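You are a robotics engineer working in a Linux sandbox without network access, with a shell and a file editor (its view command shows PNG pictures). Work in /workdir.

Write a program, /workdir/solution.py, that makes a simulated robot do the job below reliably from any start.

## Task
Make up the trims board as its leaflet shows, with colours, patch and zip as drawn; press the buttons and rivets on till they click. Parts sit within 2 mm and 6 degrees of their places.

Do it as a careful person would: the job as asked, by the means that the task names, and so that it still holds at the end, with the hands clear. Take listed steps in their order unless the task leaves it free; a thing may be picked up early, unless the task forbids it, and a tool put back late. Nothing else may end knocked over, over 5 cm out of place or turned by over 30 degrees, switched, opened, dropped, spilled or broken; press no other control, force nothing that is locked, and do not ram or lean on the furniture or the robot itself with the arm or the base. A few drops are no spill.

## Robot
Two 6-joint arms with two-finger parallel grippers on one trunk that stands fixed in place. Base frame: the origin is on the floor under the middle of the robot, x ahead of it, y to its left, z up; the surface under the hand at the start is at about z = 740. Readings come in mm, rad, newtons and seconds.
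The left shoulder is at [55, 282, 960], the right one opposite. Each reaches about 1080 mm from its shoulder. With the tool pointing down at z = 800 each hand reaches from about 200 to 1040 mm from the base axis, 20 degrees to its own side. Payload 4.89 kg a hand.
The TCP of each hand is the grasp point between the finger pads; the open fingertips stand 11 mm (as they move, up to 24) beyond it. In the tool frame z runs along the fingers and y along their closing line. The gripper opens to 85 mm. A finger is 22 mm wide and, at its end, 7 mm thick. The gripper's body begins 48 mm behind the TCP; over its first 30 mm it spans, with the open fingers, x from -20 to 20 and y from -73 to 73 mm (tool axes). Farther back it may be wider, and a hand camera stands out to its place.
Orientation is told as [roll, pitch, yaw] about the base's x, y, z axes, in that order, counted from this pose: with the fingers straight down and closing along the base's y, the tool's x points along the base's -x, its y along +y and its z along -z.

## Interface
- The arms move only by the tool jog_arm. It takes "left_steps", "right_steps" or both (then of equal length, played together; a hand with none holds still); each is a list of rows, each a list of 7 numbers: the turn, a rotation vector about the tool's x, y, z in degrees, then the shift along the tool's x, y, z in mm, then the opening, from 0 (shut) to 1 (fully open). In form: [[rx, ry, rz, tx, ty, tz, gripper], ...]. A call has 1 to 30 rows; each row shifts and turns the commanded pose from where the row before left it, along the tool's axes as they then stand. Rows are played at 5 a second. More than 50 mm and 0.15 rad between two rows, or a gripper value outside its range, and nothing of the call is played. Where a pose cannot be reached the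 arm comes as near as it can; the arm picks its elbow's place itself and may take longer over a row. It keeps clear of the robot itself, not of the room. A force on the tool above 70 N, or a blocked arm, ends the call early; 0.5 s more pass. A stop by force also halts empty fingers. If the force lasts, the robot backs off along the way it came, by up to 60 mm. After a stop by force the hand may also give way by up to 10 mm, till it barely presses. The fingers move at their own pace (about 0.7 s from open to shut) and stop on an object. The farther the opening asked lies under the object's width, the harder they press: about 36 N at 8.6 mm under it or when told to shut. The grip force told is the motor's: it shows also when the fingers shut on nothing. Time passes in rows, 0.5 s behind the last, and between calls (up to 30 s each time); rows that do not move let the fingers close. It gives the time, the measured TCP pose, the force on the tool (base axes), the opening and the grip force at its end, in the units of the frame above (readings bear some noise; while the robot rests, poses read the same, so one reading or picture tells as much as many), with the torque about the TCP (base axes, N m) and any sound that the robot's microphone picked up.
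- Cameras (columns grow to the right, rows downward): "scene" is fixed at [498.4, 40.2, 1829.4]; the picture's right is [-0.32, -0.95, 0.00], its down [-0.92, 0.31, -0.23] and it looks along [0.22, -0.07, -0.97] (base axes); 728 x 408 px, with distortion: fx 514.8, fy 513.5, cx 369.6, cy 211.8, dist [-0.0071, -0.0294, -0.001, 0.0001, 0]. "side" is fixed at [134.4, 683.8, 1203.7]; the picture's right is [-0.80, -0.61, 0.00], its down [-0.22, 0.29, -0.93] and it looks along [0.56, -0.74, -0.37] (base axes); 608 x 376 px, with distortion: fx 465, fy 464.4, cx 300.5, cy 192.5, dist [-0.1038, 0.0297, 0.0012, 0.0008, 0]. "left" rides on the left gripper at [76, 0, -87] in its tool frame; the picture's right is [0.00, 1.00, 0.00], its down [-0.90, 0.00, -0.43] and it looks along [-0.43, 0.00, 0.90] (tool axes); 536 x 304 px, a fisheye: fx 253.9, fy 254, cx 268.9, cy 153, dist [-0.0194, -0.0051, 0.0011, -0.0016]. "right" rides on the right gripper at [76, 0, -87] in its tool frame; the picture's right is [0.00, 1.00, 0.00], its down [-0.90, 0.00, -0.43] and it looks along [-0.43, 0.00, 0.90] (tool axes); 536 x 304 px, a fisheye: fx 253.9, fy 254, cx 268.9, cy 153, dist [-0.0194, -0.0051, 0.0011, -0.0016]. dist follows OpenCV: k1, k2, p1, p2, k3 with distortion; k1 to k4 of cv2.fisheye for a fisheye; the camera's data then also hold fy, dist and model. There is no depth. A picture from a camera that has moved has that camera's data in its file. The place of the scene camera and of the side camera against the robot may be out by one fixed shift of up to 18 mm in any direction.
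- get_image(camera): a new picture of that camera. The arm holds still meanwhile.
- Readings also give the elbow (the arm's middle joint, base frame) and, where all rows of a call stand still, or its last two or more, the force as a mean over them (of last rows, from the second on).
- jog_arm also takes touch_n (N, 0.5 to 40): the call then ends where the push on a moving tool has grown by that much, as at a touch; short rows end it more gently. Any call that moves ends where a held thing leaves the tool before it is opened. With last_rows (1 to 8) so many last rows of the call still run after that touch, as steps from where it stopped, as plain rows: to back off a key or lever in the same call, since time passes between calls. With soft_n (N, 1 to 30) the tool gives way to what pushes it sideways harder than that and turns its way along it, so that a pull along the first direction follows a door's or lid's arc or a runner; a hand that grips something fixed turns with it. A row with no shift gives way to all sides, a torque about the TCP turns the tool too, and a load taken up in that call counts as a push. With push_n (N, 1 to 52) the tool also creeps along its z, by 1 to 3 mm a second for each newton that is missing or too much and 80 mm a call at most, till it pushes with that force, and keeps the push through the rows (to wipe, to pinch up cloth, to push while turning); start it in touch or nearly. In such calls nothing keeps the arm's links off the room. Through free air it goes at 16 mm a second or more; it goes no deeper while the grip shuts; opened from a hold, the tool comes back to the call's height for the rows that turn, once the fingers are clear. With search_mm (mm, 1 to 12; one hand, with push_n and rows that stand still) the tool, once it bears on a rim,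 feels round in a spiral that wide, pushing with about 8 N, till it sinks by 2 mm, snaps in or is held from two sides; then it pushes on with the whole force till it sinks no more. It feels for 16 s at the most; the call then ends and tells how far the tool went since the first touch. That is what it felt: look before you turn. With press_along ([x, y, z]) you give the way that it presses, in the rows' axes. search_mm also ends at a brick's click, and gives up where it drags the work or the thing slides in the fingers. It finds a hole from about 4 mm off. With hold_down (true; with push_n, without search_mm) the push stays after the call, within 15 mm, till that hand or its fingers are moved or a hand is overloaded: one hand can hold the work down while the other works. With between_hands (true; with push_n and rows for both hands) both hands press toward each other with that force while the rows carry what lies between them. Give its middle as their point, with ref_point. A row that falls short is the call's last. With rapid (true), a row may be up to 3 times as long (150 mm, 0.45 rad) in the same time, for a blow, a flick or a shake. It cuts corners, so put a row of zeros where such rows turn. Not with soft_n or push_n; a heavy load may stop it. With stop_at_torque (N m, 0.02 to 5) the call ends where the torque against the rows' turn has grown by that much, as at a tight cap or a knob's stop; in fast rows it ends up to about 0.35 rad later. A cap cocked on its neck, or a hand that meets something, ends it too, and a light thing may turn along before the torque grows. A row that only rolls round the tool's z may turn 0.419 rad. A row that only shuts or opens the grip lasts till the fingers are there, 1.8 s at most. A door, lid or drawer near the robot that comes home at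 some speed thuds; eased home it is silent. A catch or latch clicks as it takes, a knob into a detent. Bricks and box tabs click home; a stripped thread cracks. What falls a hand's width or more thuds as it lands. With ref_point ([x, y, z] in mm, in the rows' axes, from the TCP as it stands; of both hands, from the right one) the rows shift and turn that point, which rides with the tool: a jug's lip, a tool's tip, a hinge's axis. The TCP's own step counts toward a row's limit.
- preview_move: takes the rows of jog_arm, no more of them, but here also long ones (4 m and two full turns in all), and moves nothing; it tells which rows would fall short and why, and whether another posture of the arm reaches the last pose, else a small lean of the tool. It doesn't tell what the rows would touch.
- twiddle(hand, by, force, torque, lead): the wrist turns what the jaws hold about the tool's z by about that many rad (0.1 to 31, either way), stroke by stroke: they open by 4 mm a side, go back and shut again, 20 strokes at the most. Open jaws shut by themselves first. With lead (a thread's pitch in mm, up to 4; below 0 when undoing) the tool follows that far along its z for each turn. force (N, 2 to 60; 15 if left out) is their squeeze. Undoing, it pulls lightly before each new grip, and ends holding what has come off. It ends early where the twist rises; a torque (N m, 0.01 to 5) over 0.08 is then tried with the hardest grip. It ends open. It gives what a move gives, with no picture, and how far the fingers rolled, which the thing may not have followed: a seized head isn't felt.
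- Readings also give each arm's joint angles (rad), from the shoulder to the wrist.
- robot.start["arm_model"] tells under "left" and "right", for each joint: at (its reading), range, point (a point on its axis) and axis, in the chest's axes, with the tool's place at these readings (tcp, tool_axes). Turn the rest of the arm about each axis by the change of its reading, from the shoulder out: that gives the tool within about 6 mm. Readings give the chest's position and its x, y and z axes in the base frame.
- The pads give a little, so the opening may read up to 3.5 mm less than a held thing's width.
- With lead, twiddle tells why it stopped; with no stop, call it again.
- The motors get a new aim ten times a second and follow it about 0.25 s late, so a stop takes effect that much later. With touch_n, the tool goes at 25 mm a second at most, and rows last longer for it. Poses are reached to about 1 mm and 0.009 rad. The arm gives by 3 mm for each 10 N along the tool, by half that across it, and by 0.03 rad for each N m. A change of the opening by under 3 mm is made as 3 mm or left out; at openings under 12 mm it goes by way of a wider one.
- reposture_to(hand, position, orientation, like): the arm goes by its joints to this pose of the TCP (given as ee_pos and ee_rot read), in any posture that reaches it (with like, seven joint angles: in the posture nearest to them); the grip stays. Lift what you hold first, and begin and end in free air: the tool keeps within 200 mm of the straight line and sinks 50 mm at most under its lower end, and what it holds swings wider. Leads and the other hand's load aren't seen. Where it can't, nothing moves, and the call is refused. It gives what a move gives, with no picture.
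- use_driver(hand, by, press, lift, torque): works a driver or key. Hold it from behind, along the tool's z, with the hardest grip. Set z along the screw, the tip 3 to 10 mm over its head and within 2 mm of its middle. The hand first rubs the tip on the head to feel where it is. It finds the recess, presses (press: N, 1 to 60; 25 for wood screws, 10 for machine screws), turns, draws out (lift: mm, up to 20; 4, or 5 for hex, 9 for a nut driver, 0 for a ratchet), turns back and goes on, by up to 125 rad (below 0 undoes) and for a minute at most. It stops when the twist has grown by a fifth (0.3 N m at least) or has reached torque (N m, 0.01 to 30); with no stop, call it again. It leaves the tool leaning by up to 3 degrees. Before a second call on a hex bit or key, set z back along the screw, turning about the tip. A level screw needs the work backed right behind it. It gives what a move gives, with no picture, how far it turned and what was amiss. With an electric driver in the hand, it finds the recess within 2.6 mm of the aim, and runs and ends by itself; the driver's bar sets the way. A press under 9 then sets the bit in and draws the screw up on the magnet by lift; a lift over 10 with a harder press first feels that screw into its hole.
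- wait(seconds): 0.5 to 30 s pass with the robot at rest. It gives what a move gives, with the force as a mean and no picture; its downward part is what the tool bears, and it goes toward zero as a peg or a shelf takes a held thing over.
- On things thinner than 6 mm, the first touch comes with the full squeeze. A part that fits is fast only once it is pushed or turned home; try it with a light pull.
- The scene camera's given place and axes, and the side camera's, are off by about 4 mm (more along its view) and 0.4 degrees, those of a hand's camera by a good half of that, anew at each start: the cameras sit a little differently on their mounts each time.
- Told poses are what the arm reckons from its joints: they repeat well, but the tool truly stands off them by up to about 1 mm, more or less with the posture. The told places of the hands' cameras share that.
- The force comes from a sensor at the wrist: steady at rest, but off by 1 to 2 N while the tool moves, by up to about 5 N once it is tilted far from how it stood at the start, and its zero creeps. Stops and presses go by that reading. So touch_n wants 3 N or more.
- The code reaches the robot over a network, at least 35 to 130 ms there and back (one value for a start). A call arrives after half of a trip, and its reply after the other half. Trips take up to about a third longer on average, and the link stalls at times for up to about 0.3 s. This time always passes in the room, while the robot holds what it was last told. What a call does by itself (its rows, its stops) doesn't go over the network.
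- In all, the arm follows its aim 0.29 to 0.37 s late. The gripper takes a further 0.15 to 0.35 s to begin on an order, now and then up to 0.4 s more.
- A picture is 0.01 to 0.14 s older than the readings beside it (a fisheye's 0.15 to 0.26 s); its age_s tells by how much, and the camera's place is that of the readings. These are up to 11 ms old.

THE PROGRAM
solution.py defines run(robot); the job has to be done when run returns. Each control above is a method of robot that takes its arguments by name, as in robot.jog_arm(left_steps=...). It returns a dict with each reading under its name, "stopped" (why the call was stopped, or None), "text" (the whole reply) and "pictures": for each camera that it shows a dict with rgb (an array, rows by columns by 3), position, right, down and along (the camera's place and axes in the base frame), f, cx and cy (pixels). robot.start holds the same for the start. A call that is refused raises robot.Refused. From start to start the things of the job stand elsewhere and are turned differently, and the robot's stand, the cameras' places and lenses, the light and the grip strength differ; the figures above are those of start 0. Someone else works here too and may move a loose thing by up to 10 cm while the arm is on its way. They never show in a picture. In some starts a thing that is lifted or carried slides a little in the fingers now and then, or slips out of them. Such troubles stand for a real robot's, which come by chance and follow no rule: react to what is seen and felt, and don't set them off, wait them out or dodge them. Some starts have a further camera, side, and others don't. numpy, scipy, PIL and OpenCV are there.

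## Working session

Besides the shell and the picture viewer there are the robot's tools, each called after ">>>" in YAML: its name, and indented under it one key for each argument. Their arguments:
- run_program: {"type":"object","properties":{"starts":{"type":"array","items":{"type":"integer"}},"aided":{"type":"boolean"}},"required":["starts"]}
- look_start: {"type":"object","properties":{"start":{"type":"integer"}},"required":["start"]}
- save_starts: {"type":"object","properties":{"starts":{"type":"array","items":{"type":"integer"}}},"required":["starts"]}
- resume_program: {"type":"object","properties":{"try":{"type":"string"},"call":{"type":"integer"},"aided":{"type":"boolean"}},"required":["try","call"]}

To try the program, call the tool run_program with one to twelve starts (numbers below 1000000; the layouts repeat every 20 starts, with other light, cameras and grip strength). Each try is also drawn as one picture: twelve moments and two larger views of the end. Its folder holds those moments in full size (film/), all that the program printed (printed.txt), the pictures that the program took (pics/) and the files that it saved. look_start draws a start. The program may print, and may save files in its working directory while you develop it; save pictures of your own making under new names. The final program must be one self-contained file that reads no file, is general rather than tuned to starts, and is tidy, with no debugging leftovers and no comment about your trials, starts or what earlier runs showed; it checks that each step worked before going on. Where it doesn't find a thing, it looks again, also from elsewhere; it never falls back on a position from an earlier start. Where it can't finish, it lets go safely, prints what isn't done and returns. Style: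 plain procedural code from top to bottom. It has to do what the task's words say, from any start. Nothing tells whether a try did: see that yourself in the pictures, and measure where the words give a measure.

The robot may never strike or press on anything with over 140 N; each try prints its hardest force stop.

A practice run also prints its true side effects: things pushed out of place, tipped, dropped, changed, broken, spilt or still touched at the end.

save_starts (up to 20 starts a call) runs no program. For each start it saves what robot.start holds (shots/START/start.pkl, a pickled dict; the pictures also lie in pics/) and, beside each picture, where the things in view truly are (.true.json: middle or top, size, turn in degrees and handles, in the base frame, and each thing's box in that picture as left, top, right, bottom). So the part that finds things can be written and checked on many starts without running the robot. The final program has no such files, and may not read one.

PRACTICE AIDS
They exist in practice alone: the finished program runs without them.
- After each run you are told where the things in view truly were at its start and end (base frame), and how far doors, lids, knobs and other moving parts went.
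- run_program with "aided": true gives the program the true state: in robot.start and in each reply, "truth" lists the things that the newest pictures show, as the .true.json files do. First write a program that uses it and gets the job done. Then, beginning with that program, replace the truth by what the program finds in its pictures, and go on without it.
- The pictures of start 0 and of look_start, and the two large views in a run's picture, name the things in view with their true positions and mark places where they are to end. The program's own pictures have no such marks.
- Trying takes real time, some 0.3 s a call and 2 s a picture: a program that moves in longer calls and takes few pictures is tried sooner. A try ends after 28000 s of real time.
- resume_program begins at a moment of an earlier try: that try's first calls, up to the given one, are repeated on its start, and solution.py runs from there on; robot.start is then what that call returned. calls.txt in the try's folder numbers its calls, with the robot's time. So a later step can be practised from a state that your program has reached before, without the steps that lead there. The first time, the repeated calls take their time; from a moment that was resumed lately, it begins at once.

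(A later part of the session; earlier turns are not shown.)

```bash
cd /workdir && ls && wc -l src/* && cat src/a_head.py && cat src/d_task.py
```

```text
ba.pkl
ba.py
ba2.py
ba3.pkl
ba3.py
ba3d.pkl
build.py
cal.pkl
crop.py
dbg.py
dev.txt
e40.py
e41.py
e42.py
e43.py
e44.py
e45.py
ed.py
ends.py
ends025.txt
fail0.pkl
fail1.pkl
final_026.py
h_all.py
h_drop.py
h_drop2.py
h_flip.py
h_mech.py
h_reach.py
h_spools.py
h_which.py
harness.py
lg.py
lint.py
lying.pkl
mk114.py
mkstud.py
mkstud2.py
mont.py
o.txt
o0.txt
o1.txt
off.py
old_sol.py
par.sh
pics
reach2.pkl
rep.sh
runs
sheet.py
shots
show.py
sol.py
solution.py
src
src_019
src_024
src_026
src_v1
start0
studs.pkl
studs114.pkl
studs2.pkl
sv.py
t.py
t1.py
t10.py
t11.py
t12.py
t13.py
t14.py
t15.py
t16.py
t17.py
t18.py
t19.py
t2.py
t20.py
t21.py
t22.py
t23.py
t24.py
t25.py
t3.py
t30.py
t31.py
t32.py
t33.py
t34.py
t35.py
t36.py
t37.py
t38.py
t39.py
t4.py
t40.py
t5.py
t6.py
t7.py
t8.py
t9.py
truth.py
v
vis.py
x1.py
xlib.py
  189 src/a_head.py
  534 src/b_vision.py
  348 src/c_motion.py
  469 src/d_task.py
 1540 total
"""Make up the trims board: zip, patch, rivets, buttons, spools, in the leaflet's order.

Lengths are in mm, angles in degrees, forces in N. A pose is a 4 x 4 matrix in the base frame.
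"""
import itertools
import re

import cv2
import numpy as np
from numpy.linalg import inv, norm
from scipy.ndimage import map_coordinates
from scipy.spatial.transform import Rotation
from scipy.special import erf

# ---------------------------------------------------------------- the things of the job

TABLE = 740.0
TRAY = TABLE + 8        # top of the two wooden boards that the parts come on
BOARD = TABLE + 14      # top of the trims board

# The leaflet, step by step: kind, colour, and the middle of the part in the board's frame.
# That frame lies in the middle of the board's top, with the label toward +x, +y.
LEAFLET = {
    'zip': ('zip', 'cream', (-40, -2, 1.5)),
    'patch': ('patch', 'tan', (87, -45, 1.5)),
    'first rivet': ('rivet', 'copper', (61, -45, 6.5)),
    'second rivet': ('rivet', 'copper', (113, -45, 6.5)),
    'gold button': ('button', 'yellow', (-105, -58, 5.25)),
    'silver button': ('button', 'silver', (-63, -58, 5.25)),
    'black button': ('button', 'black', (-21, -58, 5.25)),
    'red button': ('button', 'red', (21, -58, 5.25)),
    'yellow spool': ('spool', 'yellow', (-98, 57, 27.5)),
    'white spool': ('spool', 'white', (-40, 57, 27.5)),
    'green spool': ('spool', 'green', (18, 57, 27.5)),
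}
KIND = {'board': 'board', **{name: step[0] for name, step in LEAFLET.items()}}
COLOUR = {'board': 'blue', **{name: step[1] for name, step in LEAFLET.items()}}
# Half the size of each kind of part, and the height of what it comes on.
HALF = {'zip': (80, 16, 1.5), 'patch': (36, 25, 1.5), 'rivet': (7, 7, 3.5),
        'button': (10, 10, 5.25), 'spool': (16, 16, 27.5)}
HOLDER = {'zip': TRAY + 9, 'patch': TRAY + 9, 'rivet': TRAY + 8, 'button': TRAY + 8, 'spool': TRAY}
# How a part can lie when it has tumbled: its tilt, and the height of its middle.
TUMBLED = {'zip': ((182.4, 4.9),), 'patch': ((180, 1.5),), 'spool': ((90, 15.3),),
           'button': ((180, 5.25), (49, 6.9)), 'rivet': ((180, 3.5), (61, 5.7))}
# On the trims board a fallen part may also lie higher: on the pegs, on a card, on the buttons.
LEDGES = {'zip': (14, 27), 'patch': (14, 27), 'rivet': (3.5,), 'button': (3.5,), 'spool': (7,)}
CARDS = ('zip', 'patch')
ROUND = ('rivet', 'button', 'spool')
HEAD = {'rivet': (0.7, 1.7), 'button': (0.8, 2.7)}      # the head's rim, counted down from its top
# Where the pads take a part: how far above its middle, and how deep behind the fingertips.
GRIP = {'zip': (0, 3), 'patch': (0, 3), 'rivet': (2, 3), 'button': (3, 3.5), 'spool': (20, 14)}
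ALONG = {'zip': (0, 16, -16, 31, -31), 'patch': (0, 14, -14, 24, -24)}      # and where along a card
# How far above its place a part meets its pin, where the fingers let it go, and how much higher still will do.
ENTRY = {'zip': (9, 2, 3), 'patch': (6.3, 2, 3), 'rivet': (3.3, 1, 1.3),
         'button': (5.3, 1.2, 2.2), 'spool': (27, 0, 8)}

# What stands up from the board: x, y, radius, height.
PINS = ([(x, 57, 2.7, 27) for x in (-98, -40, 18)] + [(x, -2, 2, 9) for x in (-112, 32)]
        + [(x, -58, 1.1, 5.3) for x in (-105, -63, -21, 21)] + [(x, -45, 1.1, 6.3) for x in (61, 113)])

# The two wooden boards, each in the frame of the card that comes on it: its middle, its rails
# (x, half length) and its posts (x, y).
TRAYS = {'zip': ((0, 45), ((-50, 20), (50, 20)), ((-65, 95), (0, 95), (65, 95))),
         'patch': ((-50, 40), ((-15, 17), (15, 17)), ((-80, 0), (-125, 0), (25, 95), (-25, 95), (-75, 95), (-125, 95)))}

# Colours as ranges of log(red / green), log(blue / green) and log brightness, all counted
# from the table's colour, and how softly the ranges end.
TONES = {
    'table': ((-0.02, -0.02, -0.7), (0.02, 0.02, 0.6), 0.03),
    'wood': ((0.16, -0.42, -0.8), (0.28, -0.26, 0.6), 0.06),
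    'blue': ((-0.35, 0.18, -1.6), (-0.06, 0.60, 0.4), 0.08),
    'cream': ((0.03, -0.20, -0.4), (0.11, -0.09, 1.5), 0.05),
    'white': ((0.03, -0.16, -0.5), (0.09, -0.05, 1.5), 0.03),
    'silver': ((0.01, -0.12, -0.4), (0.08, -0.01, 1.5), 0.07),
    'black': ((-0.04, -0.12, -3.0), (0.12, 0.04, -0.6), 0.08),
    'tan': ((0.27, -0.50, -0.8), (0.36, -0.41, 0.6), 0.05),
    'copper': ((0.45, -0.75, -1.5), (0.90, -0.38, 0.8), 0.10),
    'red': ((0.50, -0.25, -1.5), (1.60, 0.10, 0.8), 0.14),
    'yellow': ((0.05, -1.80, -1.5), (0.38, -0.68, 1.0), 0.12),
    'green': ((-1.20, -0.80, -1.8), (-0.30, -0.25, 0.6), 0.14),
}
DARK_HOLE = 0.24        # how much darker than its rim, in log brightness, a shank's hole is at least
GROUND = ('table', 'wood', 'blue', 'tan', 'white')

# ---------------------------------------------------------------- the robot

SIDE = {'left': 1, 'right': -1}
FULL_GAP = 85.0
CLEAR = TABLE + 85      # hand and load travel above this, over everything on the table
# Rounds of looks over the table: the height, and for each hand its stops (back from the leaflets, aside).
SURVEYS = ((260, ((290, 110), (200, 320))),
           (220, ((170, 130), (300, 350))),
           (190, ((380, 200), (250, 30), (130, 230), (200, 400))))
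AWKWARD = 45            # a grasp that costs more than this is not tried
DOWN = np.diag([-1.0, 1.0, -1.0, 1.0])      # the tool with its fingers straight down

hands = {}          # for each hand: commanded pose and opening, readings, camera corrections
places = {}         # where each thing was seen last
fitted = set()      # the parts that are done
snapped = set()     # the buttons and rivets that have clicked
perched = set()     # those that were felt not to sit rightly on their tacks
room = {}           # the robot, the table's area, the trays, what was heard, the grasps that failed


class Trouble(Exception):
    """A step did not work out."""


class HemmedIn(Trouble):
    """A part lies where the fingers can't get round it."""


# ---------------------------------------------------------------- geometry

def pose_at(position=(0, 0, 0), turn=(0, 0, 0)):
    pose = np.eye(4)
    pose[:3, :3] = Rotation.from_rotvec(turn, degrees=True).as_matrix()
    pose[:3, 3] = position
    return pose


def nudged(pose, shift=(0, 0, 0), turn=(0, 0, 0)):
    """The pose shifted, and turned about its own origin, along the base axes."""
    result = pose_at(turn=turn) @ pose
    result[:3, 3] = pose[:3, 3] + shift
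    return result


def at_height(pose, z):
    return nudged(pose, (0, 0, z - pose[2, 3]))


def turn_between(first, second):
    return Rotation.from_matrix(second[:3, :3] @ first[:3, :3].T).as_rotvec(degrees=True)


def transform(pose, points):
    return np.asarray(points) @ pose[:3, :3].T + pose[:3, 3]


def grid(xs, ys, zs):
    return np.stack(np.meshgrid(xs, ys, zs, indexing='ij'), -1).reshape(-1, 3).astype(float)


def circle(radius, z, count=12):
    """Points round a circle, and their outward normals."""
    angle = np.arange(count) * 2 * np.pi / count
    normals = np.c_[np.cos(angle), np.sin(angle), 0 * angle]
    return normals * radius + (0, 0, z), normals


def rectangle(x0, x1, y0, y1, z, count=10, inset=0.1):
    """Points round a rectangle, leaving out a share of each side at the corners, and their normals."""
    along = np.linspace(inset, 1 - inset, count)
    xs, ys = x0 + (x1 - x0) * along, y0 + (y1 - y0) * along
    points = np.r_[grid(x0, ys, z), grid(x1, ys, z), grid(xs, y0, z), grid(xs, y1, z)]
    return points, np.repeat([(-1.0, 0, 0), (1, 0, 0), (0, -1, 0), (0, 1, 0)], count, axis=0)


def corners_of(name, pose):
    return transform(pose, grid(*np.outer(HALF[KIND[name]], (-1, 1))))


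def is_tumbled(pose):
    return pose[2, 2] < 0.8


def is_face_down(pose):
    return pose[2, 2] < -0.5


def is_askew(pose):
    return pose[2, 2] < 0.998


def has_heading(name, pose):
    """Whether it matters how the thing is turned about the vertical."""
    return KIND[name] not in ROUND or abs(pose[2, 2]) < 0.8


def over_board(pose):
    return bool((abs(transform(inv(places['board']), pose[:3, 3])[:2]) < (130, 90)).all())


def fingertip(gap):
    """How far the fingertips stand beyond the TCP at this opening."""
    return np.interp(gap, (0, 13, 21, 34, 47, 59, 72, 85), (23.6, 24, 24, 22.8, 21.2, 19.1, 15.7, 10.6))


# ---------------------------------------------------------------- looking round

def get_ready(robot):
    for store in (hands, places, fitted, snapped, perched, room):
        store.clear()
    room.update(robot=robot, trays=[], heard=[], trying=[], failed=[], rounds=itertools.cycle(SURVEYS))
    for hand in SIDE:
        shoulder = np.add(robot.start['chest position'], robot.start['arm_model'][hand]['point'][0])
        hands[hand] = dict(shoulder=shoulder, mount=np.eye(4), cast=table_colour(robot.start['pictures'][hand]),
                           opening=1.0, load=None, parked=True)
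    note_readings(robot.start)
    for state in hands.values():
        state.update(aim=state['pose'], zero=state['force'])


def find_table_and_board():
    views = [prepare(hand, room['robot'].start['pictures'][hand]) for hand in SIDE]
    for x, y in ((720, 250), (560, 200), (780, 300)):
        for hand in SIDE:
            hover(hand, tool_pose((x, y * SIDE[hand], TABLE + 305)))
            hands[hand]['parked'] = False
            views.append(look(hand))
        room['area'] = table_area(views)
        board = None if room['area'] is None else find(views, 'board', *room['area'])
        if board is not None:
            note_place('board', board)
            return
    raise Trouble('the trims board is nowhere to be seen')


def note_place(name, pose):
    """Keep a thing's pose in mind; what is on the board goes with the board."""
    places[name] = pose
    places.update({part: destination(part) for part in fitted})


def calibrate(hand):
    """Find how the camera truly sits on this hand, from three looks at the bare board."""
    for attempt in range(3):
        views = []
        for yaw, height, back in ((-90, 110, 10), (0, 145, 30), (90, 110, 10)):
            above = tool_pose(places['board'][:3, 3] + (0, 0, height + 15 * attempt), yaw)
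            travel(hand, above @ pose_at((back, 0, 0)), FULL_GAP)
            views.append(look(hand))
        board, share, mount = measure(views, 'board', places['board'], (8, 8, 0, 0, 0, 3), (10, 5, 3, 2),
                                      (3, 3, 3, 0.4, 0.4, 0.4))
        if share > 0.85:
            hands[hand]['mount'] = mount
            note_place('board', board)
            return
        survey(['board'])
    raise Trouble(f'the {hand} camera does not show the board clearly')


def survey(names):
    """Look over the whole table for these things; for those that don't show, again from elsewhere."""
    (_, right), (foot, left) = room['area']
    for name in set(names) - {'board'}:
        places.pop(name, None)
    names = sorted(names, key=lambda name: (name != 'board', COLOUR[name] == 'silver', COLOUR[name] == 'white'))
    for least, (height, stops) in zip((0.3, 0.25, 0.18), room['rounds']):
        views = []
        for hand in sorted(SIDE, key=lambda hand: hands[hand]['parked']):
            for back, aside in stops:
                views.append(look_from(hand, (foot - back, (left + right) / 2 + aside * SIDE[hand], TABLE + height)))
        room['views'] = views
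        for name in list(names):
            pose = find(views, name, *room['area'], least)
            if pose is not None:
                note_place(name, pose)
                names.remove(name)
        if not names:
            return


def look_from(hand, position):
    travel(hand, tool_pose(position), None if hands[hand]['load'] else FULL_GAP)
    return without_load(hand, look(hand))


def close_views(pose):
    """Three close looks at one spot, from different sides."""
    x, y = pose[:2, 3]
    return [look_from(nearer_hand(pose), (min(x + ahead, room['area'][1, 0] - 10), y + aside, CLEAR + 25))
            for ahead, aside in ((25, -75), (25, 75), (-25, 0))]


def without_load(hand, view):
    if not hands[hand]['load']:
        return view
    name, hold = hands[hand]['load']
    return masked(view, [corners_of(name, view['tool'] @ hold)])


def without_spools(views):
    spools = [corners_of(name, pose) for name, pose in places.items() if KIND[name] == 'spool']
    return [masked(view, spools) for view in views]


def find_nearby(views, name):
    """Bring a loose part's pose up to date. Tells how far that is from where it was thought to be."""
    middle = places[name][:3, 3]
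    pose = find(views, name, *np.clip((middle[:2] - 120, middle[:2] + 120), *room['area']))
    if pose is None and len(views) > 2:
        pose = find(views, name, middle[:2] - 25, middle[:2] + 25, least=0.12)
    if pose is None:
        raise Trouble(f'the {name} is not where it was')
    note_place(name, pose)
    return norm(pose[:2, 3] - middle[:2])


def measure_board(views):
    """Bring the board's pose up to date from close views. Tells whether it was still there."""
    board, share, _ = measure(without_spools(views), 'board', places['board'], (1.5, 1.5, 0.1, 0, 0, 0.5))
    if share > 0.7:
        note_place('board', at_height(board, BOARD))
    return share > 0.7


def measure_load(hand, view):
    """Bring the pose of the part in the fingers up to date; it may have slid between the pads."""
    name, hold = hands[hand]['load']
    kind, views = KIND[name], [dict(view, camera=inv(view['tool']) @ view['camera'])]
    if kind in HEAD:
        tight, loose, slips = (0.1, 0, 0, 0, 0, 0), (1, 0, 0, 0, 0, 0), grid(range(-8, 9, 2), 0, 0)
    else:
        tight, loose = (0.5, 0.2, 0.1, 0.1, 0.5 if kind in CARDS else 0.1, 0.3), (2, 0.2, 1, 0.1, 2, 0.3)
        slips = grid(range(-9, 10, 3), (0, 4, 8), range(-12, 13, 6))
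    hold, share, _ = measure(views, name, hold, tight, (2.5, 2.5))
    if share < 0.8:
        starts = [nudged(hold, (x, 0, z), (0, pitch, 0)) for x, z, pitch in slips]
        results = [measure(views, name, start, loose, (4, 2.5)) for start in starts]
        eye = views[0]['camera'][:3, 3]
        slid, better, _ = max(results, key=lambda fit: fit[1] ** 2 * len(outline(name, transform(inv(fit[0]), eye))[0]))
        if better > max(share + 0.2, 0.75) and (kind not in HEAD or norm(slid - hold) > 1):
            hold = slid
        share = max(share, better)
    if share < 0.3:
        raise Trouble(f'the {name} is not straight in the fingers')
    hands[hand]['load'] = name, hold


def is_seated(views, name):
    """Whether the views show the part at its place; before its click it may stand a little higher."""
    kind = KIND[name]
    place = nudged(destination(name), (0, 0, 1.2 * (kind in HEAD and name not in snapped)))
    views = views if kind == 'spool' else without_spools(views)
    slack = (2, 2, 0.5, 0.3, 3, 3) if kind in CARDS else (2, 2, 0, 0, 0, 0)
    pose, share, _ = measure(views, name, place, slack, (3, 2))
    score = match(views, marks(name, place), place[None])[0]
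    near = norm(corners_of(name, pose) - corners_of(name, place), axis=1).max() < (3 if kind in CARDS else 2)
    vouched = name in snapped or (near and share > 0.5)
    if name not in snapped and find_hole(views, name, place)[0] > DARK_HOLE:
        return False
    return score > 0.1 if vouched else kind in HEAD and score > 0.6


def check_place(hand, name):
    views = [look(hand)]
    if not measure_board(views) or not is_seated(views, name):
        raise Trouble(f'the {name} does not show in its place')


def look_at_place(name):
    """Close views of a part's place, with the board found anew if it has been moved."""
    for _ in range(3):
        views = close_views(destination(name))
        if measure_board(views):
            return views
        survey(['board'])
    raise Trouble('the board does not show clearly')


# ---------------------------------------------------------------- the steps

def side_view(name):
    """A look at a part from beside and above where the hand is to take it."""
    hand, _, tool = plan_grasp(name)
    inward = tool[:2, 1] * np.sign(tool[:3, 1] @ (hands[hand]['shoulder'] - tool[:3, 3]))
    travel(hand, nudged(tool, (*50 * inward, 90 if KIND[name] == 'spool' else 75)), open_gap(name))
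    return look(hand)


def hover_over(name):
    hand, hold, tool = plan_grasp(name)
    travel(hand, nudged(tool, (0, 0, 40 if KIND[name] == 'spool' else 25)), open_gap(name))
    return hand, hold, tool


def approach(name, in_doubt):
    """Bring a hand over a part, measuring it on the way: (hand, hold, the tool's pose to grip)."""
    for _ in range(4):
        views = close_views(places[name]) if in_doubt or oddness(name, places[name]) else [side_view(name)]
        if find_nearby(views, name) > 25:
            continue
        seen = places[name]
        views.append(look(hover_over(name)[0]))
        outlined = KIND[name] in HEAD and measure(views[-1:], name, seen, (1, 1, 0, 0, 0, 0), (3, 2))[1] > 0.45
        if outlined or find_nearby(views[-1:], name) < 15:
            note_place(name, seen)
            find_nearby(views, name)
            return hover_over(name)
    raise Trouble(f'the {name} does not keep still')


def check_grip(hand):
    name, _ = hands[hand]['load']
    width = 2 * HALF[KIND[name]][1]
    if hands[hand]['gap'] < hands[hand]['opening'] * FULL_GAP + 2:
        hands[hand]['load'] = None
    if abs(hands[hand]['gap'] - width + 0.5) > 2.5:
        raise Trouble(f'the {name} is not rightly in the fingers')


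def pick(name, in_doubt):
    """Take a part off whatever it rests on. Gives the hand, and whether the part may have lain askew."""
    hand, hold, tool = approach(name, in_doubt)
    state, kind, width = hands[hand], KIND[name], 2 * HALF[KIND[name]][1]
    deeper = 5 if kind in CARDS and oddness(name, places[name]) else 0
    if move(hand, nudged(tool, (0, 0, -deeper)), step=3, touch=4) or push(hand)[2] > 1.5:
        short = state['pose'][2, 3] - tool[2, 3]
        move(hand, at_height(state['aim'], state['pose'][2, 3] + fingertip(width) - fingertip(open_gap(name)) - 0.2))
        if short > (6 if kind == 'spool' else 3):
            raise Trouble(f'something is in the way at the {name}')
    set_gap(hand, 0 if kind in HEAD else width - 5)
    if not (6.3 if kind in HEAD else width - 3) < state['gap'] < width + 2:
        set_gap(hand, open_gap(name))
        hover(hand, nudged(state['aim'], (0, 0, 25)), step=10)
        raise Trouble(f'the fingers missed the {name}')
    room['trying'] = []
    sunk = transform(inv(state['pose']), tool[:3, 3]) * (1, 0, 1)
    state['load'] = name, nudged(hold, sunk)
    pose = places.pop(name)
    askew = is_askew(pose) or sunk[2] < -2 or (kind in HEAD and over_board(pose))
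    hover(hand, nudged(state['aim'], (0, 0, 16)), step=4)
    check_grip(hand)
    return hand, askew


def release(hand):
    name, hold = hands[hand]['load']
    hands[hand]['load'] = None
    note_place(name, hands[hand]['pose'] @ hold)
    set_gap(hand, open_gap(name))


def free_spots(name):
    """Spots where the table showed bare all round at the last survey, each as (cost, spot)."""
    (front, right), (foot, left) = room['area']
    reach = max(HALF[KIND[name]]) + 25
    area = np.concatenate([circle(radius, 0, int(radius))[0] for radius in np.arange(reach, 0, -10)])
    spots = grid(np.arange(front + 40, foot - 100, 20), np.arange(right + 120, left - 120, 20), TABLE)
    bare = match(room['views'], [('table', 1, area)], np.array([pose_at(spot) for spot in spots]))
    return [(100 * (1 - score), spot) for score, spot in zip(bare, spots) if not over_board(pose_at(spot))]


def plan_setting_down(hand):
    """The tool's pose with its load on the bare table near by, upright as far as the hand can lean."""
    state = hands[hand]
    name, hold = state['load']
    lean = np.degrees(np.arctan2(hold[0, 2], -hold[2, 2]))
    if KIND[name] == 'spool' or abs(lean) > 160:
        lean = (lean + 90) % 180 - 90       # either end may be up
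    lean = np.clip(lean, -36, 65 if KIND[name] in HEAD else 72)
    leaning, points = inv(pose_at(hold[:3, 3], (0, -lean, 0)) @ DOWN), obstacles(name)
    spots = [(cost + norm(spot[:2] - state['pose'][:2, 3]) / 25, spot) for cost, spot in free_spots(name)]
    best = np.inf, None
    for cost, spot in sorted(spots, key=lambda option: option[0]):
        cost += max(0, max(HALF[KIND[name]]) + 30 - norm(points[:, :2] - spot[:2], axis=1).min())
        if cost < best[0]:
            heading = arm_posture(hand, pose_at(spot, (0, 0, 90 * SIDE[hand])) @ leaning)[0]
            yaw = heading + 80 * SIDE[hand] if lean > 40 else attitude(hand, state['aim'])[2]
            tool = pose_at(spot, (0, 0, np.clip(yaw, heading - 140, heading + 140))) @ leaning
            lowest = np.r_[hand_corners(tool, state['gap']), corners_of(name, tool @ hold)][:, 2].min()
            tool = nudged(tool, (0, 0, TABLE - lowest))
            best = min(best, (cost + awkwardness(hand, tool, 60, points, 20), tool), key=lambda option: option[0])
    if best[1] is None:
        raise Trouble(f'there is no room to set the {name} down')
    return best[1]


def set_down(hand):
    name, _ = hands[hand]['load']
    tool = plan_setting_down(hand)
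    travel(hand, nudged(tool, (0, 0, 15)))
    move(hand, nudged(tool, (0, 0, -10)), step=1, touch=4)
    release(hand)
    move(hand, nudged(hands[hand]['aim'], (0, 0, 20)) @ pose_at((0, 0, -35)), step=10)
    (across, _, _, x), (along, _, _, y) = places[name][:2]
    note_place(name, pose_at((x, y, TABLE + HALF[KIND[name]][2]), (0, 0, np.degrees(np.arctan2(along, across)))))


def slide_free(name):
    """Draw a part into the open with the shut fingertips resting lightly on it."""
    pose, shift = places[name], plan_slide(name)
    hand = nearer_hand(pose)
    height = HALF[KIND[name]][0 if abs(pose[2, 2]) < 0.3 else 2]
    tool = plan_press(hand, name, pose[:3, 3] + (0, 0, height))
    travel(hand, nudged(tool, (0, 0, 20)), gap=0)
    move(hand, nudged(tool, (0, 0, -8)), step=2, touch=4)
    move(hand, nudged(hands[hand]['aim'], (0, 0, -1.5)))
    move(hand, within_reach(hand, nudged(hands[hand]['aim'], shift)), step=5, touch=12)
    hover(hand, nudged(hands[hand]['aim'], (0, 0, 25)), step=8)
    note_place(name, nudged(pose, (hands[hand]['pose'][:3, 3] - tool[:3, 3]) * (1, 1, 0)))


def fetch(name, in_doubt):
    """Take a part in a hand, after setting it straight on the table if it lay askew. Gives the hand."""
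    for _ in range(6):
        try:
            hand, askew = pick(name, in_doubt)
        except HemmedIn:
            if not in_doubt:
                raise
            slide_free(name)
            continue
        if not askew:
            return hand
        set_down(hand)
    raise Trouble(f'the {name} cannot be taken straight')


def line_up(hand, name):
    """Bring the held part over its place, measuring both: the tool's pose with the part seated."""
    def seat():
        return destination(name) @ turn @ inv(hands[hand]['load'][1])

    for _ in range(3):
        cost, turn = plan_placing(hand, name, hands[hand]['load'][1], obstacles(name))
        if cost == np.inf:
            raise Trouble(f'the {name} cannot be put on the way it is held')
        for height in (75, ENTRY[KIND[name]][0] + 12):
            travel(hand, nudged(seat(), (0, 0, height)))
            check_grip(hand)
            view = look(hand)
            if height < 75 or KIND[name] not in HEAD:
                measure_load(hand, view)
            if not measure_board([without_load(hand, view)]):
                break
        else:
            return seat()
        survey(['board'])
    raise Trouble('the board does not show clearly')


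def thread_on(hand, name, seat):
    """Lower the held part over its pins, trying a little to each side if need be. Tells whether it went on."""
    kind, state = KIND[name], hands[hand]
    entry, stop, allowance = ENTRY[kind]
    stop = max(stop, BOARD + 0.5 - hand_corners(seat, state['gap'])[:, 2].min())
    hover(hand, nudged(seat, (0, 0, entry + 7)), step=4)
    for x, y in ((0, 0), (1.3, 0), (-1.3, 0), (2.6, 0), (-2.6, 0), (0, 1.3), (0, -1.3)):
        tried = nudged(seat, (seat[:3, :2] @ (x, y)) * (1, 1, 0))
        hover(hand, nudged(tried, (0, 0, entry + 3)), step=2)
        move(hand, nudged(tried, (0, 0, stop - 3 if kind in HEAD else entry - 2.5)), step=1, rest=1)
        entered = kind in HEAD or push(hand)[2] < 2.5
        if entered and kind not in HEAD:
            move(hand, nudged(tried, (0, 0, stop - (kind == 'spool'))), step=2, touch=6)
        if entered and state['pose'][2, 3] - seat[2, 3] < stop + allowance:
            return True
        move(hand, nudged(tried, (0, 0, entry + 4)), step=3)
    return False


def put_on(hand, name):
    room['heard'].clear()
    snapped.discard(name)
    perched.discard(name)
    for _ in range(2):
        if thread_on(hand, name, line_up(hand, name)):
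            release(hand)
            hover(hand, nudged(hands[hand]['aim'], (0, 0, 35)), step=10)
            listen_for(name)
            check_place(hand, name)
            return
    raise Trouble(f'the {name} does not go on')


def listen_for(name):
    """Tells whether the part has clicked, and not sprung off since."""
    if room['heard']:
        (snapped.discard if room['heard'][-1] == 'pop' else snapped.add)(name)
        room['heard'].clear()
    return name in snapped


def press_home(hand, name):
    """Press a button or a rivet down with the shut fingertips until it clicks."""
    tool = plan_press(hand, name, transform(destination(name), (0, 0, HALF[KIND[name]][2] + 1)))
    travel(hand, nudged(tool, (0, 0, 30)), gap=0)
    if move(hand, nudged(tool, (0, 0, 3)), step=4, touch=5):
        move(hand, nudged(tool, (0, 0, 30)), step=8)
        perched.add(name)
        raise Trouble(f'the {name} stands too high')
    hover(hand, hands[hand]['aim'])
    offset = np.array([0, 0, 1.0])
    while not listen_for(name) and push(hand)[2] < 52 and offset[2] > -40:
        offset += np.r_[0.15 * push(hand)[:2], -4]
        move(hand, nudged(tool, offset), step=1.5)
    move(hand, nudged(tool, (0, 0, 30)), step=8)
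    hover(hand, hands[hand]['aim'], gap=50)
    if not listen_for(name):
        perched.add(name)
        raise Trouble(f'the {name} did not click')
    check_place(hand, name)


def empty_hands():
    for hand in SIDE:
        if hands[hand]['load']:
            set_down(hand)


def fit(name, in_doubt=False):
    """Get one part onto its place. After a mishap, look where everything is and go on from there."""
    for _ in range(12):
        try:
            empty_hands()
            hand = nearer_hand(destination(name))
            if not in_doubt or name in perched or not is_seated(look_at_place(name), name):
                if in_doubt or name not in places:
                    survey([part for part in LEAFLET if part not in fitted])
                    if name not in places:
                        raise Trouble(f'the {name} is nowhere to be seen')
                hand = fetch(name, in_doubt)
                put_on(hand, name)
            if KIND[name] in HEAD and not listen_for(name):
                press_home(hand, name)
            fitted.add(name)
            note_place(name, destination(name))
            return
        except Trouble as trouble:
            print(f'Looking again: {trouble}.')
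            room.update(failed=room['failed'] + room['trying'], trying=[])
            in_doubt = True
    raise Trouble(f'the {name} could not be put on')


def check_all():
    """Look the finished board over, and see to whatever does not show in its place."""
    views = look_at_place('zip')
    for name in [name for name in LEAFLET if not is_seated(views, name)]:
        if not is_seated(look_at_place(name), name):
            fitted.discard(name)
            if KIND[name] in ('zip', 'spool'):
                fit(name, in_doubt=True)


def run(robot):
    get_ready(robot)
    try:
        find_table_and_board()
        for hand in ('right', 'left'):
            calibrate(hand)
        survey(LEAFLET)
        room['trays'] = [tray_points(card, places[card]) for card in CARDS
                         if card in places and not oddness(card, places[card])]
        for name in LEAFLET:
            fit(name)
        check_all()
    except Trouble as trouble:
        print(f'Stopped: {trouble}.')
    for tidy in (empty_hands, lambda: park('left'), lambda: park('right')):
        try:
            tidy()
        except Trouble as trouble:
            print(f'While drawing back: {trouble}.')
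    missing = [name for name in LEAFLET if name not in fitted]
    print('Not done: ' + ', '.join(missing) if missing else 'The trims board is made up.')
```

```bash
cd /workdir && cat src/c_motion.py
```

```text
# ---------------------------------------------------------------- moving the arms

def note_readings(reply):
    for hand, state in hands.items():
        turn = Rotation.from_euler('xyz', reply[hand + '_ee_rot']).as_rotvec(degrees=True)
        state['pose'] = pose_at(reply[hand + '_ee_pos'], turn) @ DOWN
        state['gap'] = reply[hand + '_finger_gap']
        state['force'] = np.array(reply[hand + '_wrist_force'], float)


def arm_posture(hand, pose):
    """The arm's heading for a pose of the tool, and how much of its reach is left there."""
    wrist = pose[:3, 3] - 242 * pose[:3, 2] - hands[hand]['shoulder']
    radius = max(norm(wrist[:2]), 135)
    heading = np.arctan2(wrist[1], wrist[0]) + SIDE[hand] * np.arcsin(134 / radius)
    lean = np.arctan2(pose[:2, 2] @ (np.cos(heading), np.sin(heading)), -pose[2, 2])
    span = np.hypot(np.sqrt(radius ** 2 - 134 ** 2) - 100 * np.cos(lean), wrist[2] - 100 * np.sin(lean))
    return np.degrees(heading), 806 - span


def attitude(hand, pose):
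    """The tool's tilt about x and y and its yaw, the last as the wrist can turn to it."""
    axis = np.cross((0, 0, -1), pose[:3, 2])
    tilt = axis / (norm(axis) + 1e-12) * np.degrees(np.arctan2(norm(axis), -pose[2, 2]))
    level = pose_at(turn=-tilt) @ pose @ DOWN
    heading = arm_posture(hand, pose)[0]
    yaw = (np.degrees(np.arctan2(level[1, 0], level[0, 0])) - heading + 180) % 360 - 180 + heading
    return np.array([tilt[0], tilt[1], yaw])


def tool_pose(position, yaw=0, tilt=(0, 0)):
    return pose_at(position, (*tilt, 0)) @ pose_at(turn=(0, 0, yaw)) @ DOWN


def within_reach(hand, pose):
    """The pose, drawn toward the shoulder as far as the arm needs."""
    while arm_posture(hand, pose)[1] < 0:
        inward = (hands[hand]['shoulder'] - pose[:3, 3]) * (1, 1, 0)
        pose = nudged(pose, 2 * inward / norm(inward))
    return pose


def play(hand, rows, **options):
    try:
        reply = room['robot'].jog_arm(**{hand + '_steps': np.array(rows, float).tolist()}, **options)
    except room['robot'].Refused as refusal:
        raise Trouble(f'a move of the {hand} arm was refused: {refusal}') from refusal
    note_readings(reply)
    for line in reply['text'].splitlines():
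        if line.startswith('heard'):
            room['heard'] += re.findall('snap|click|pop', line)
    if 'left the tool' in reply['text']:
        hands[hand].update(aim=hands[hand]['pose'], load=None)
        raise Trouble(f'the {hand} hand lost its part')
    return reply


def move(hand, goal, gap=None, step=40, rest=0, touch=None):
    """Go straight to the goal by rows of step mm, then rest. Tells whether a touch ended it."""
    state = hands[hand]
    start = state['aim']
    state['opening'] = state['opening'] if gap is None else gap / FULL_GAP
    ends = [np.r_[pose[:3, 3], attitude(hand, pose)] for pose in (start, goal)]
    way = ends[1] - ends[0]
    count = int(max(norm(way[:3]) / step, (norm(way[3:5]) + abs(way[5])) / 8)) + 1
    path = [start] + [tool_pose(at[:3], at[5], at[3:5]) for at in np.linspace(*ends, count + 1)[1:]] + [goal] * rest
    steps = [inv(before) @ after for before, after in zip(path, path[1:])]
    rows = [[*turn_between(np.eye(4), each), *each[:3, 3], state['opening']] for each in steps]
    for first in range(0, len(rows), 30):
        reply = play(hand, rows[first:first + 30], **({'touch_n': touch} if touch else {}))
        if reply['stopped'] and touch:
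            state['aim'] = nudged(goal, state['pose'][:3, 3] - goal[:3, 3])
            return True
        if reply['stopped'] or 'out of reach' in reply['text']:
            state['aim'] = state['pose']
            raise Trouble(f"the {hand} arm did not get there: {reply['stopped'] or 'out of reach'}")
    state['aim'] = goal
    return False


def hover(hand, goal, gap=None, step=40):
    """Go to a pose in free air, come to rest, and square the aim and the force with the readings."""
    move(hand, goal, gap, step, rest=3)
    state = hands[hand]
    shift, turn = state['pose'][:3, 3] - goal[:3, 3], turn_between(goal, state['pose'])
    share = 0.5 if norm(shift) < 1.5 and norm(turn) < 1 else 1.0
    state['aim'] = nudged(goal, share * shift, share * turn)
    state['zero'] = state['force']


def push(hand):
    """The force on the tool since it last hovered."""
    return hands[hand]['force'] - hands[hand]['zero']


def set_gap(hand, gap):
    move(hand, hands[hand]['aim'], gap, rest=1)


def hand_boxes(gap):
    """The hand as boxes in the tool frame, (low, high), for its +y half."""
    pad, tip = gap / 2, fingertip(gap)
    return np.array([((-11, pad, tip - 18), (11, pad + 9, tip)),
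                     ((-11, pad, tip - 40), (11, pad + 14, tip - 18)),
                     ((-20, pad, -48), (20, pad + 15, tip - 39)),
                     ((-14, pad, -48), (14, pad + 32, tip - 42)),
                     ((-20, 0, -78), (20, pad + 15, -48)),
                     ((-14, 0, -62), (14, min(pad + 38, 73), -48)),
                     ((-14, 0, -78), (14, min(pad + 45, 73), -62)),
                     ((-14, 0, -100), (14, 73, -78)),
                     ((-56, 0, -125), (100, 18, -82)),
                     ((-42, 0, -300), (42, 42, -78))])


def hand_corners(pose, gap):
    corners = np.concatenate([grid(*box.T) for box in hand_boxes(gap)])
    return transform(pose, np.r_[corners, corners * (1, -1, 1)])


def raised(hand, pose):
    """The pose lifted until the hand and its load are clear of everything on the table."""
    points = hand_corners(pose, 20)
    if hands[hand]['load']:
        name, hold = hands[hand]['load']
        points = np.r_[points, corners_of(name, pose @ hold)]
    return within_reach(hand, nudged(pose, (0, 0, max(0, CLEAR - points[:, 2].min()))))


def travel(hand, goal, gap=None):
    """Go up, across and gently down to the goal, with the other arm out of the way, and hover there."""
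    for other in SIDE:
        if other != hand:
            park(other)
    state = hands[hand]
    state['parked'] = False
    goal = within_reach(hand, goal)
    over = raised(hand, goal)
    if norm(goal[:2, 3] - state['aim'][:2, 3]) > 5 or norm(turn_between(state['aim'], goal)) > 3:
        for waypoint, opening in ((raised(hand, state['aim']), None), (over, gap)):
            if not np.allclose(waypoint, state['aim']) and not np.allclose(waypoint, goal):
                move(hand, waypoint, opening)
    if goal[2, 3] < min(over[2, 3], state['aim'][2, 3]) - 15 and move(hand, goal, gap, step=5, touch=8):
        move(hand, nudged(state['aim'], (0, 0, 20)), step=5)
        raise Trouble(f'something is in the way of the {hand} hand')
    hover(hand, goal, gap)


def park(hand):
    if not hands[hand]['parked']:
        move(hand, raised(hand, hands[hand]['aim']))
        move(hand, tool_pose((470, 480 * SIDE[hand], TABLE + 280)))
        hands[hand]['parked'] = True


def look(hand):
    return prepare(hand, room['robot'].get_image(camera=hand)['pictures'][hand])


def nearer_hand(pose):
    return 'left' if pose[1, 3] > 0 else 'right'


# ---------------------------------------------------------------- choosing grasps

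def destination(name):
    return places['board'] @ pose_at(LEAFLET[name][2])


def tray_points(card, pose):
    """Points on the rim, the rails and the posts of the wooden board that a card lies on at this pose."""
    (x, y), rails, posts = TRAYS[card]
    points = [rectangle(x - half, x + half, y - half, y + half, -3, 24, inset=0)[0] for half in (100, 94)]
    points += [grid((x - 2.5, x + 2.5), np.linspace(-half, half, 9), (4, 9)) for x, half in rails]
    points += [circle(3, z, 4)[0] + (x, y, 0) for x, y in posts for z in (5, 11)]
    return transform(at_height(pose, TRAY), np.concatenate(points))


def obstacles(but):
    """Points on the trays, on the board's rim and pins, and on all parts but one."""
    pins = [grid(x, y, np.arange(height, 0, -6)) for x, y, _, height in PINS]
    rim = rectangle(-130, 130, -90, 90, -5, 32, inset=0)[0]
    points = [transform(places['board'], each) for each in (rim, *pins)]
    for name, pose in places.items():
        if name not in (but, 'board'):
            x, y, z = HALF[KIND[name]]
            rings = [circle(x, level, 16) if x == y else rectangle(-x, x, -y, y, level, 12)
                     for level in np.linspace(z, -z, 2 + int(z / 5))]
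            points += [transform(pose, ring[0]) for ring in rings]
    return np.concatenate(points + room['trays'])


def awkwardness(hand, tool, gap, points, wanted=9):
    """The cost of having the tool there; infinite if the arm can't, or something is in the way."""
    heading, spare = arm_posture(hand, nudged(tool, (0, 0, 40)))
    if not 0 <= spare < 635:
        return np.inf
    yaw = attitude(hand, tool)[2]
    corners = hand_corners(tool, gap)
    on_board = transform(inv(places['board']), corners)
    in_board = ((abs(on_board[:, :2]) < (133, 93)).all(1) & (on_board[:, 2] < -2)).any()
    in_leaflets = (corners[:, 0] - 0.48 * (corners[:, 2] - TABLE)).max() > room['area'][1, 0] - 6
    if abs(yaw - heading) > 163 or in_board or in_leaflets or corners[:, 2].min() < TABLE - 3:
        return np.inf
    local = transform(inv(tool), points[norm(points - tool[:3, 3], axis=1) < 180])
    local[:, 1] = abs(local[:, 1])
    boxes = hand_boxes(gap)
    beyond = np.maximum(boxes[:, 0] - local[:, None], local[:, None] - boxes[:, 1])
    clearance = (norm(np.maximum(beyond, 0), axis=2) + np.minimum(beyond.max(2), 0)).min(initial=wanted)
    return np.inf if clearance < -1.5 else wanted - clearance + 10 * max(0, 2 - clearance) + abs(yaw) / 90


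def level_grips(kind):
    """Grips on a part that rests the right way up. Where there is little room, the hand leans."""
    height, depth = GRIP[kind]
    return [(abs(along) / 12 + abs(lean) / 6 + min(lean, 0) ** 2 / 60 + 2 * less,
             lean, -8 * np.sin(np.radians(lean)), depth - less, pose_at((along, 0, -height), (0, 0, turn)))
            for lean in range(-32, 33, 8) for along in ALONG.get(kind, (0,)) for less in (0, 2)
            for turn in ((0, 180) if kind in CARDS else (0,))]


def askew_card_grips(kind, pose):
    """Grips on a card that is propped up. One that is face down is taken by an end, to be turned over."""
    over = pose_at(turn=(0, 180 * is_face_down(pose), 0))
    pitch, roll = np.degrees(np.arcsin((pose @ over)[2, :2]))
    choices = [(abs(along) / 12 + abs(lean) / 3, lean, along) for lean in (0, 16, -16) for along in ALONG[kind]]
    if is_face_down(pose):
        choices = [(0, -38, HALF[kind][0] - 14)] + [(cost + 15, lean, along) for cost, lean, along in choices]
    grips = []
    for (cost, lean, along), less, way, kept in itertools.product(choices, (0, 2), (1, -1), (1, 0.5, 0)):
        turn = pose_at(turn=(0, 0, 90 - 90 * way)) @ pose_at(turn=(kept * roll, -pitch, 0))
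        depth = HALF[kind][1] * abs(kept * pose[2, 1]) + 2 - less
        grips.append((cost + 2 * (less - kept), lean, -9.5 * np.sign(lean), depth,
                      turn @ pose_at((way * along, 0, 0)) @ over))
    return grips


def tumbled_grips(kind, pose):
    """Grips on a round part that has tumbled, leaning one way so that leaning the other sets it up."""
    if kind == 'spool':
        return [(abs(lean + 25) / 5 + (7 - depth) / 2 + abs(roll) / 5, lean, 3, depth,
                 pose_at((12, 0, 0), (roll, 0, 0)) @ pose_at(turn=(0, -90, 0)) @ pose_at(turn=(end, 0, 0)))
                for lean in (-25, -18) for end in (0, 180)
                for depth, roll in ((7, 0), (4, 0), (2, 0), (4, 15), (4, -15))]
    tilt, head = np.degrees(np.arccos(max(pose[2, 2], -1))), (0, 0, -GRIP[kind][0])
    if is_face_down(pose):
        return [(cost, lean, -9.5 * np.sign(lean), 1.5, pose_at(turn=(0, 180, 0)) @ pose_at(head))
                for cost, lean in ((0, -35), (2, -25), (4, 55), (15, 0))]
    return [(abs(lean + tilt / 2) / 6, way * lean, 0, 2.5,
             pose_at(turn=(0, -way * tilt, 0)) @ pose_at(head, (0, 0, 90 - 90 * way)))
            for lean in (-28, -16, -4) for way in (1, -1)]


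def holds(name, pose):
    """The ways to hold a part, each as (cost, the part's pose in the tool frame), cheapest first.

    A grip tells: its cost; how the hand leans about its closing line (a positive lean lifts the
    camera's side); how far off the pads' middle and how deep behind the fingertips they meet the
    part; and the part's pose, counted from that point.
    """
    kind = KIND[name]
    if not is_askew(pose):
        grips = level_grips(kind)
    else:
        grips = askew_card_grips(kind, pose) if kind in CARDS else tumbled_grips(kind, pose)
    tip = fingertip(2 * HALF[kind][1])
    return [(cost, pose_at((off, 0, tip - depth), (0, -lean, 0)) @ DOWN @ part)
            for cost, lean, off, depth, part in sorted(grips, key=lambda grip: grip[0])]


def open_gap(name):
    return 2 * HALF[KIND[name]][1] + (12 if KIND[name] in HEAD else 9)


def best_spin(hand, name, pose, hold, points, watch=None):
    """The handiest way to have a held part at a pose, turned about its own axis: (cost, turn)."""
    options = []
    for spin in (0,) if has_heading(name, pose) else range(0, 360, 10):
        turn = pose_at(turn=(0, 0, spin))
        tool = pose @ turn @ inv(hold)
        aside = 0 if watch is None else norm(transform(tool, (60, 0, -30))[:2] - watch[:2, 3]) / 30
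        failures = sum(np.exp(-(norm(tool[:3, 3] - failed[:3, 3]) / 15) ** 2) * (tool[:3, 1] @ failed[:3, 1]) ** 4
                       for failed in room['failed'])
        options.append((awkwardness(hand, tool, open_gap(name), points) + aside + 10 * failures, turn))
    return min(options, key=lambda option: option[0])


def plan_placing(hand, name, hold, points):
    return best_spin(hand, name, nudged(destination(name), (0, 0, 5)), hold, points, places['board'])


def best_grasp(name, pose):
    """The handiest way to take a part at this pose: (cost, hand, hold, the tool's pose)."""
    points, best = obstacles(name), (np.inf, None, None, None)
    nearest = norm(pose[:3, 3] - hands[nearer_hand(pose)]['shoulder'])
    for hand in sorted(SIDE, key=lambda hand: hand != nearer_hand(pose)):
        for cost, hold in holds(name, pose):
            cost += (norm(pose[:3, 3] - hands[hand]['shoulder']) - nearest) / 40
            if cost < best[0]:
                picking, turn = best_spin(hand, name, pose, hold, points)
                cost += picking
                if cost < best[0] and not is_askew(pose):
                    cost += plan_placing(hand, name, hold, points)[0]
                if cost < best[0]:
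                    best = cost, hand, hold, pose @ turn @ inv(hold)
    return best


def plan_grasp(name):
    cost, hand, hold, tool = best_grasp(name, places[name])
    if cost > AWKWARD:
        raise HemmedIn(f'no hand can take the {name} where it is')
    room['trying'] = [tool]
    return hand, hold, tool


def plan_press(hand, name, top):
    """The tool's pose with its shut fingertips on this point of a part."""
    points, options = obstacles(name), []
    for lean, spin in itertools.product(range(-32, 33, 8), range(0, 360, 10)):
        tip = pose_at((-10 * np.sign(lean), 0, fingertip(0)), (0, -lean, 0)) @ DOWN
        tool = pose_at(top, (0, 0, spin)) @ inv(tip)
        effort = abs(lean) + norm(attitude(hand, tool) - attitude(hand, hands[hand]['aim'])) / 30
        options.append((effort + awkwardness(hand, tool, 0, points, 3), tool))
    cost, tool = min(options, key=lambda option: option[0])
    if cost == np.inf:
        raise Trouble(f'there is no room to press the {name}')
    return tool


def plan_slide(name):
    """The shortest free slide that brings a hemmed-in part to where it is easy to take."""
    pose, points = places[name], obstacles(name)
    points = points[points[:, 2] > corners_of(name, pose)[:, 2].min() + 2] * (1, 1, 0) + (0, 0, pose[2, 3])

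    def overlap(shift):
        return (HALF[KIND[name]] - abs(transform(inv(pose), points - shift))).min(1).max()

    allowed, best = max(overlap(0), 2) + 0.5, (np.inf, None)
    for distance, way in itertools.product((20, 45, 80, 130, 190), circle(1, 0, 36)[0]):
        end = nudged(pose, distance * way)
        inside = (room['area'][0] + 40 < end[:2, 3]).all() and (end[:2, 3] < room['area'][1] - 40).all()
        if best[0] > 12 and inside and all(overlap(part * way) < allowed for part in range(5, distance + 1, 5)):
            best = min(best, (best_grasp(name, end)[0], distance * way), key=lambda option: option[0])
    if best[1] is None:
        raise Trouble(f'the {name} cannot be slid free')
    return best[1]
```

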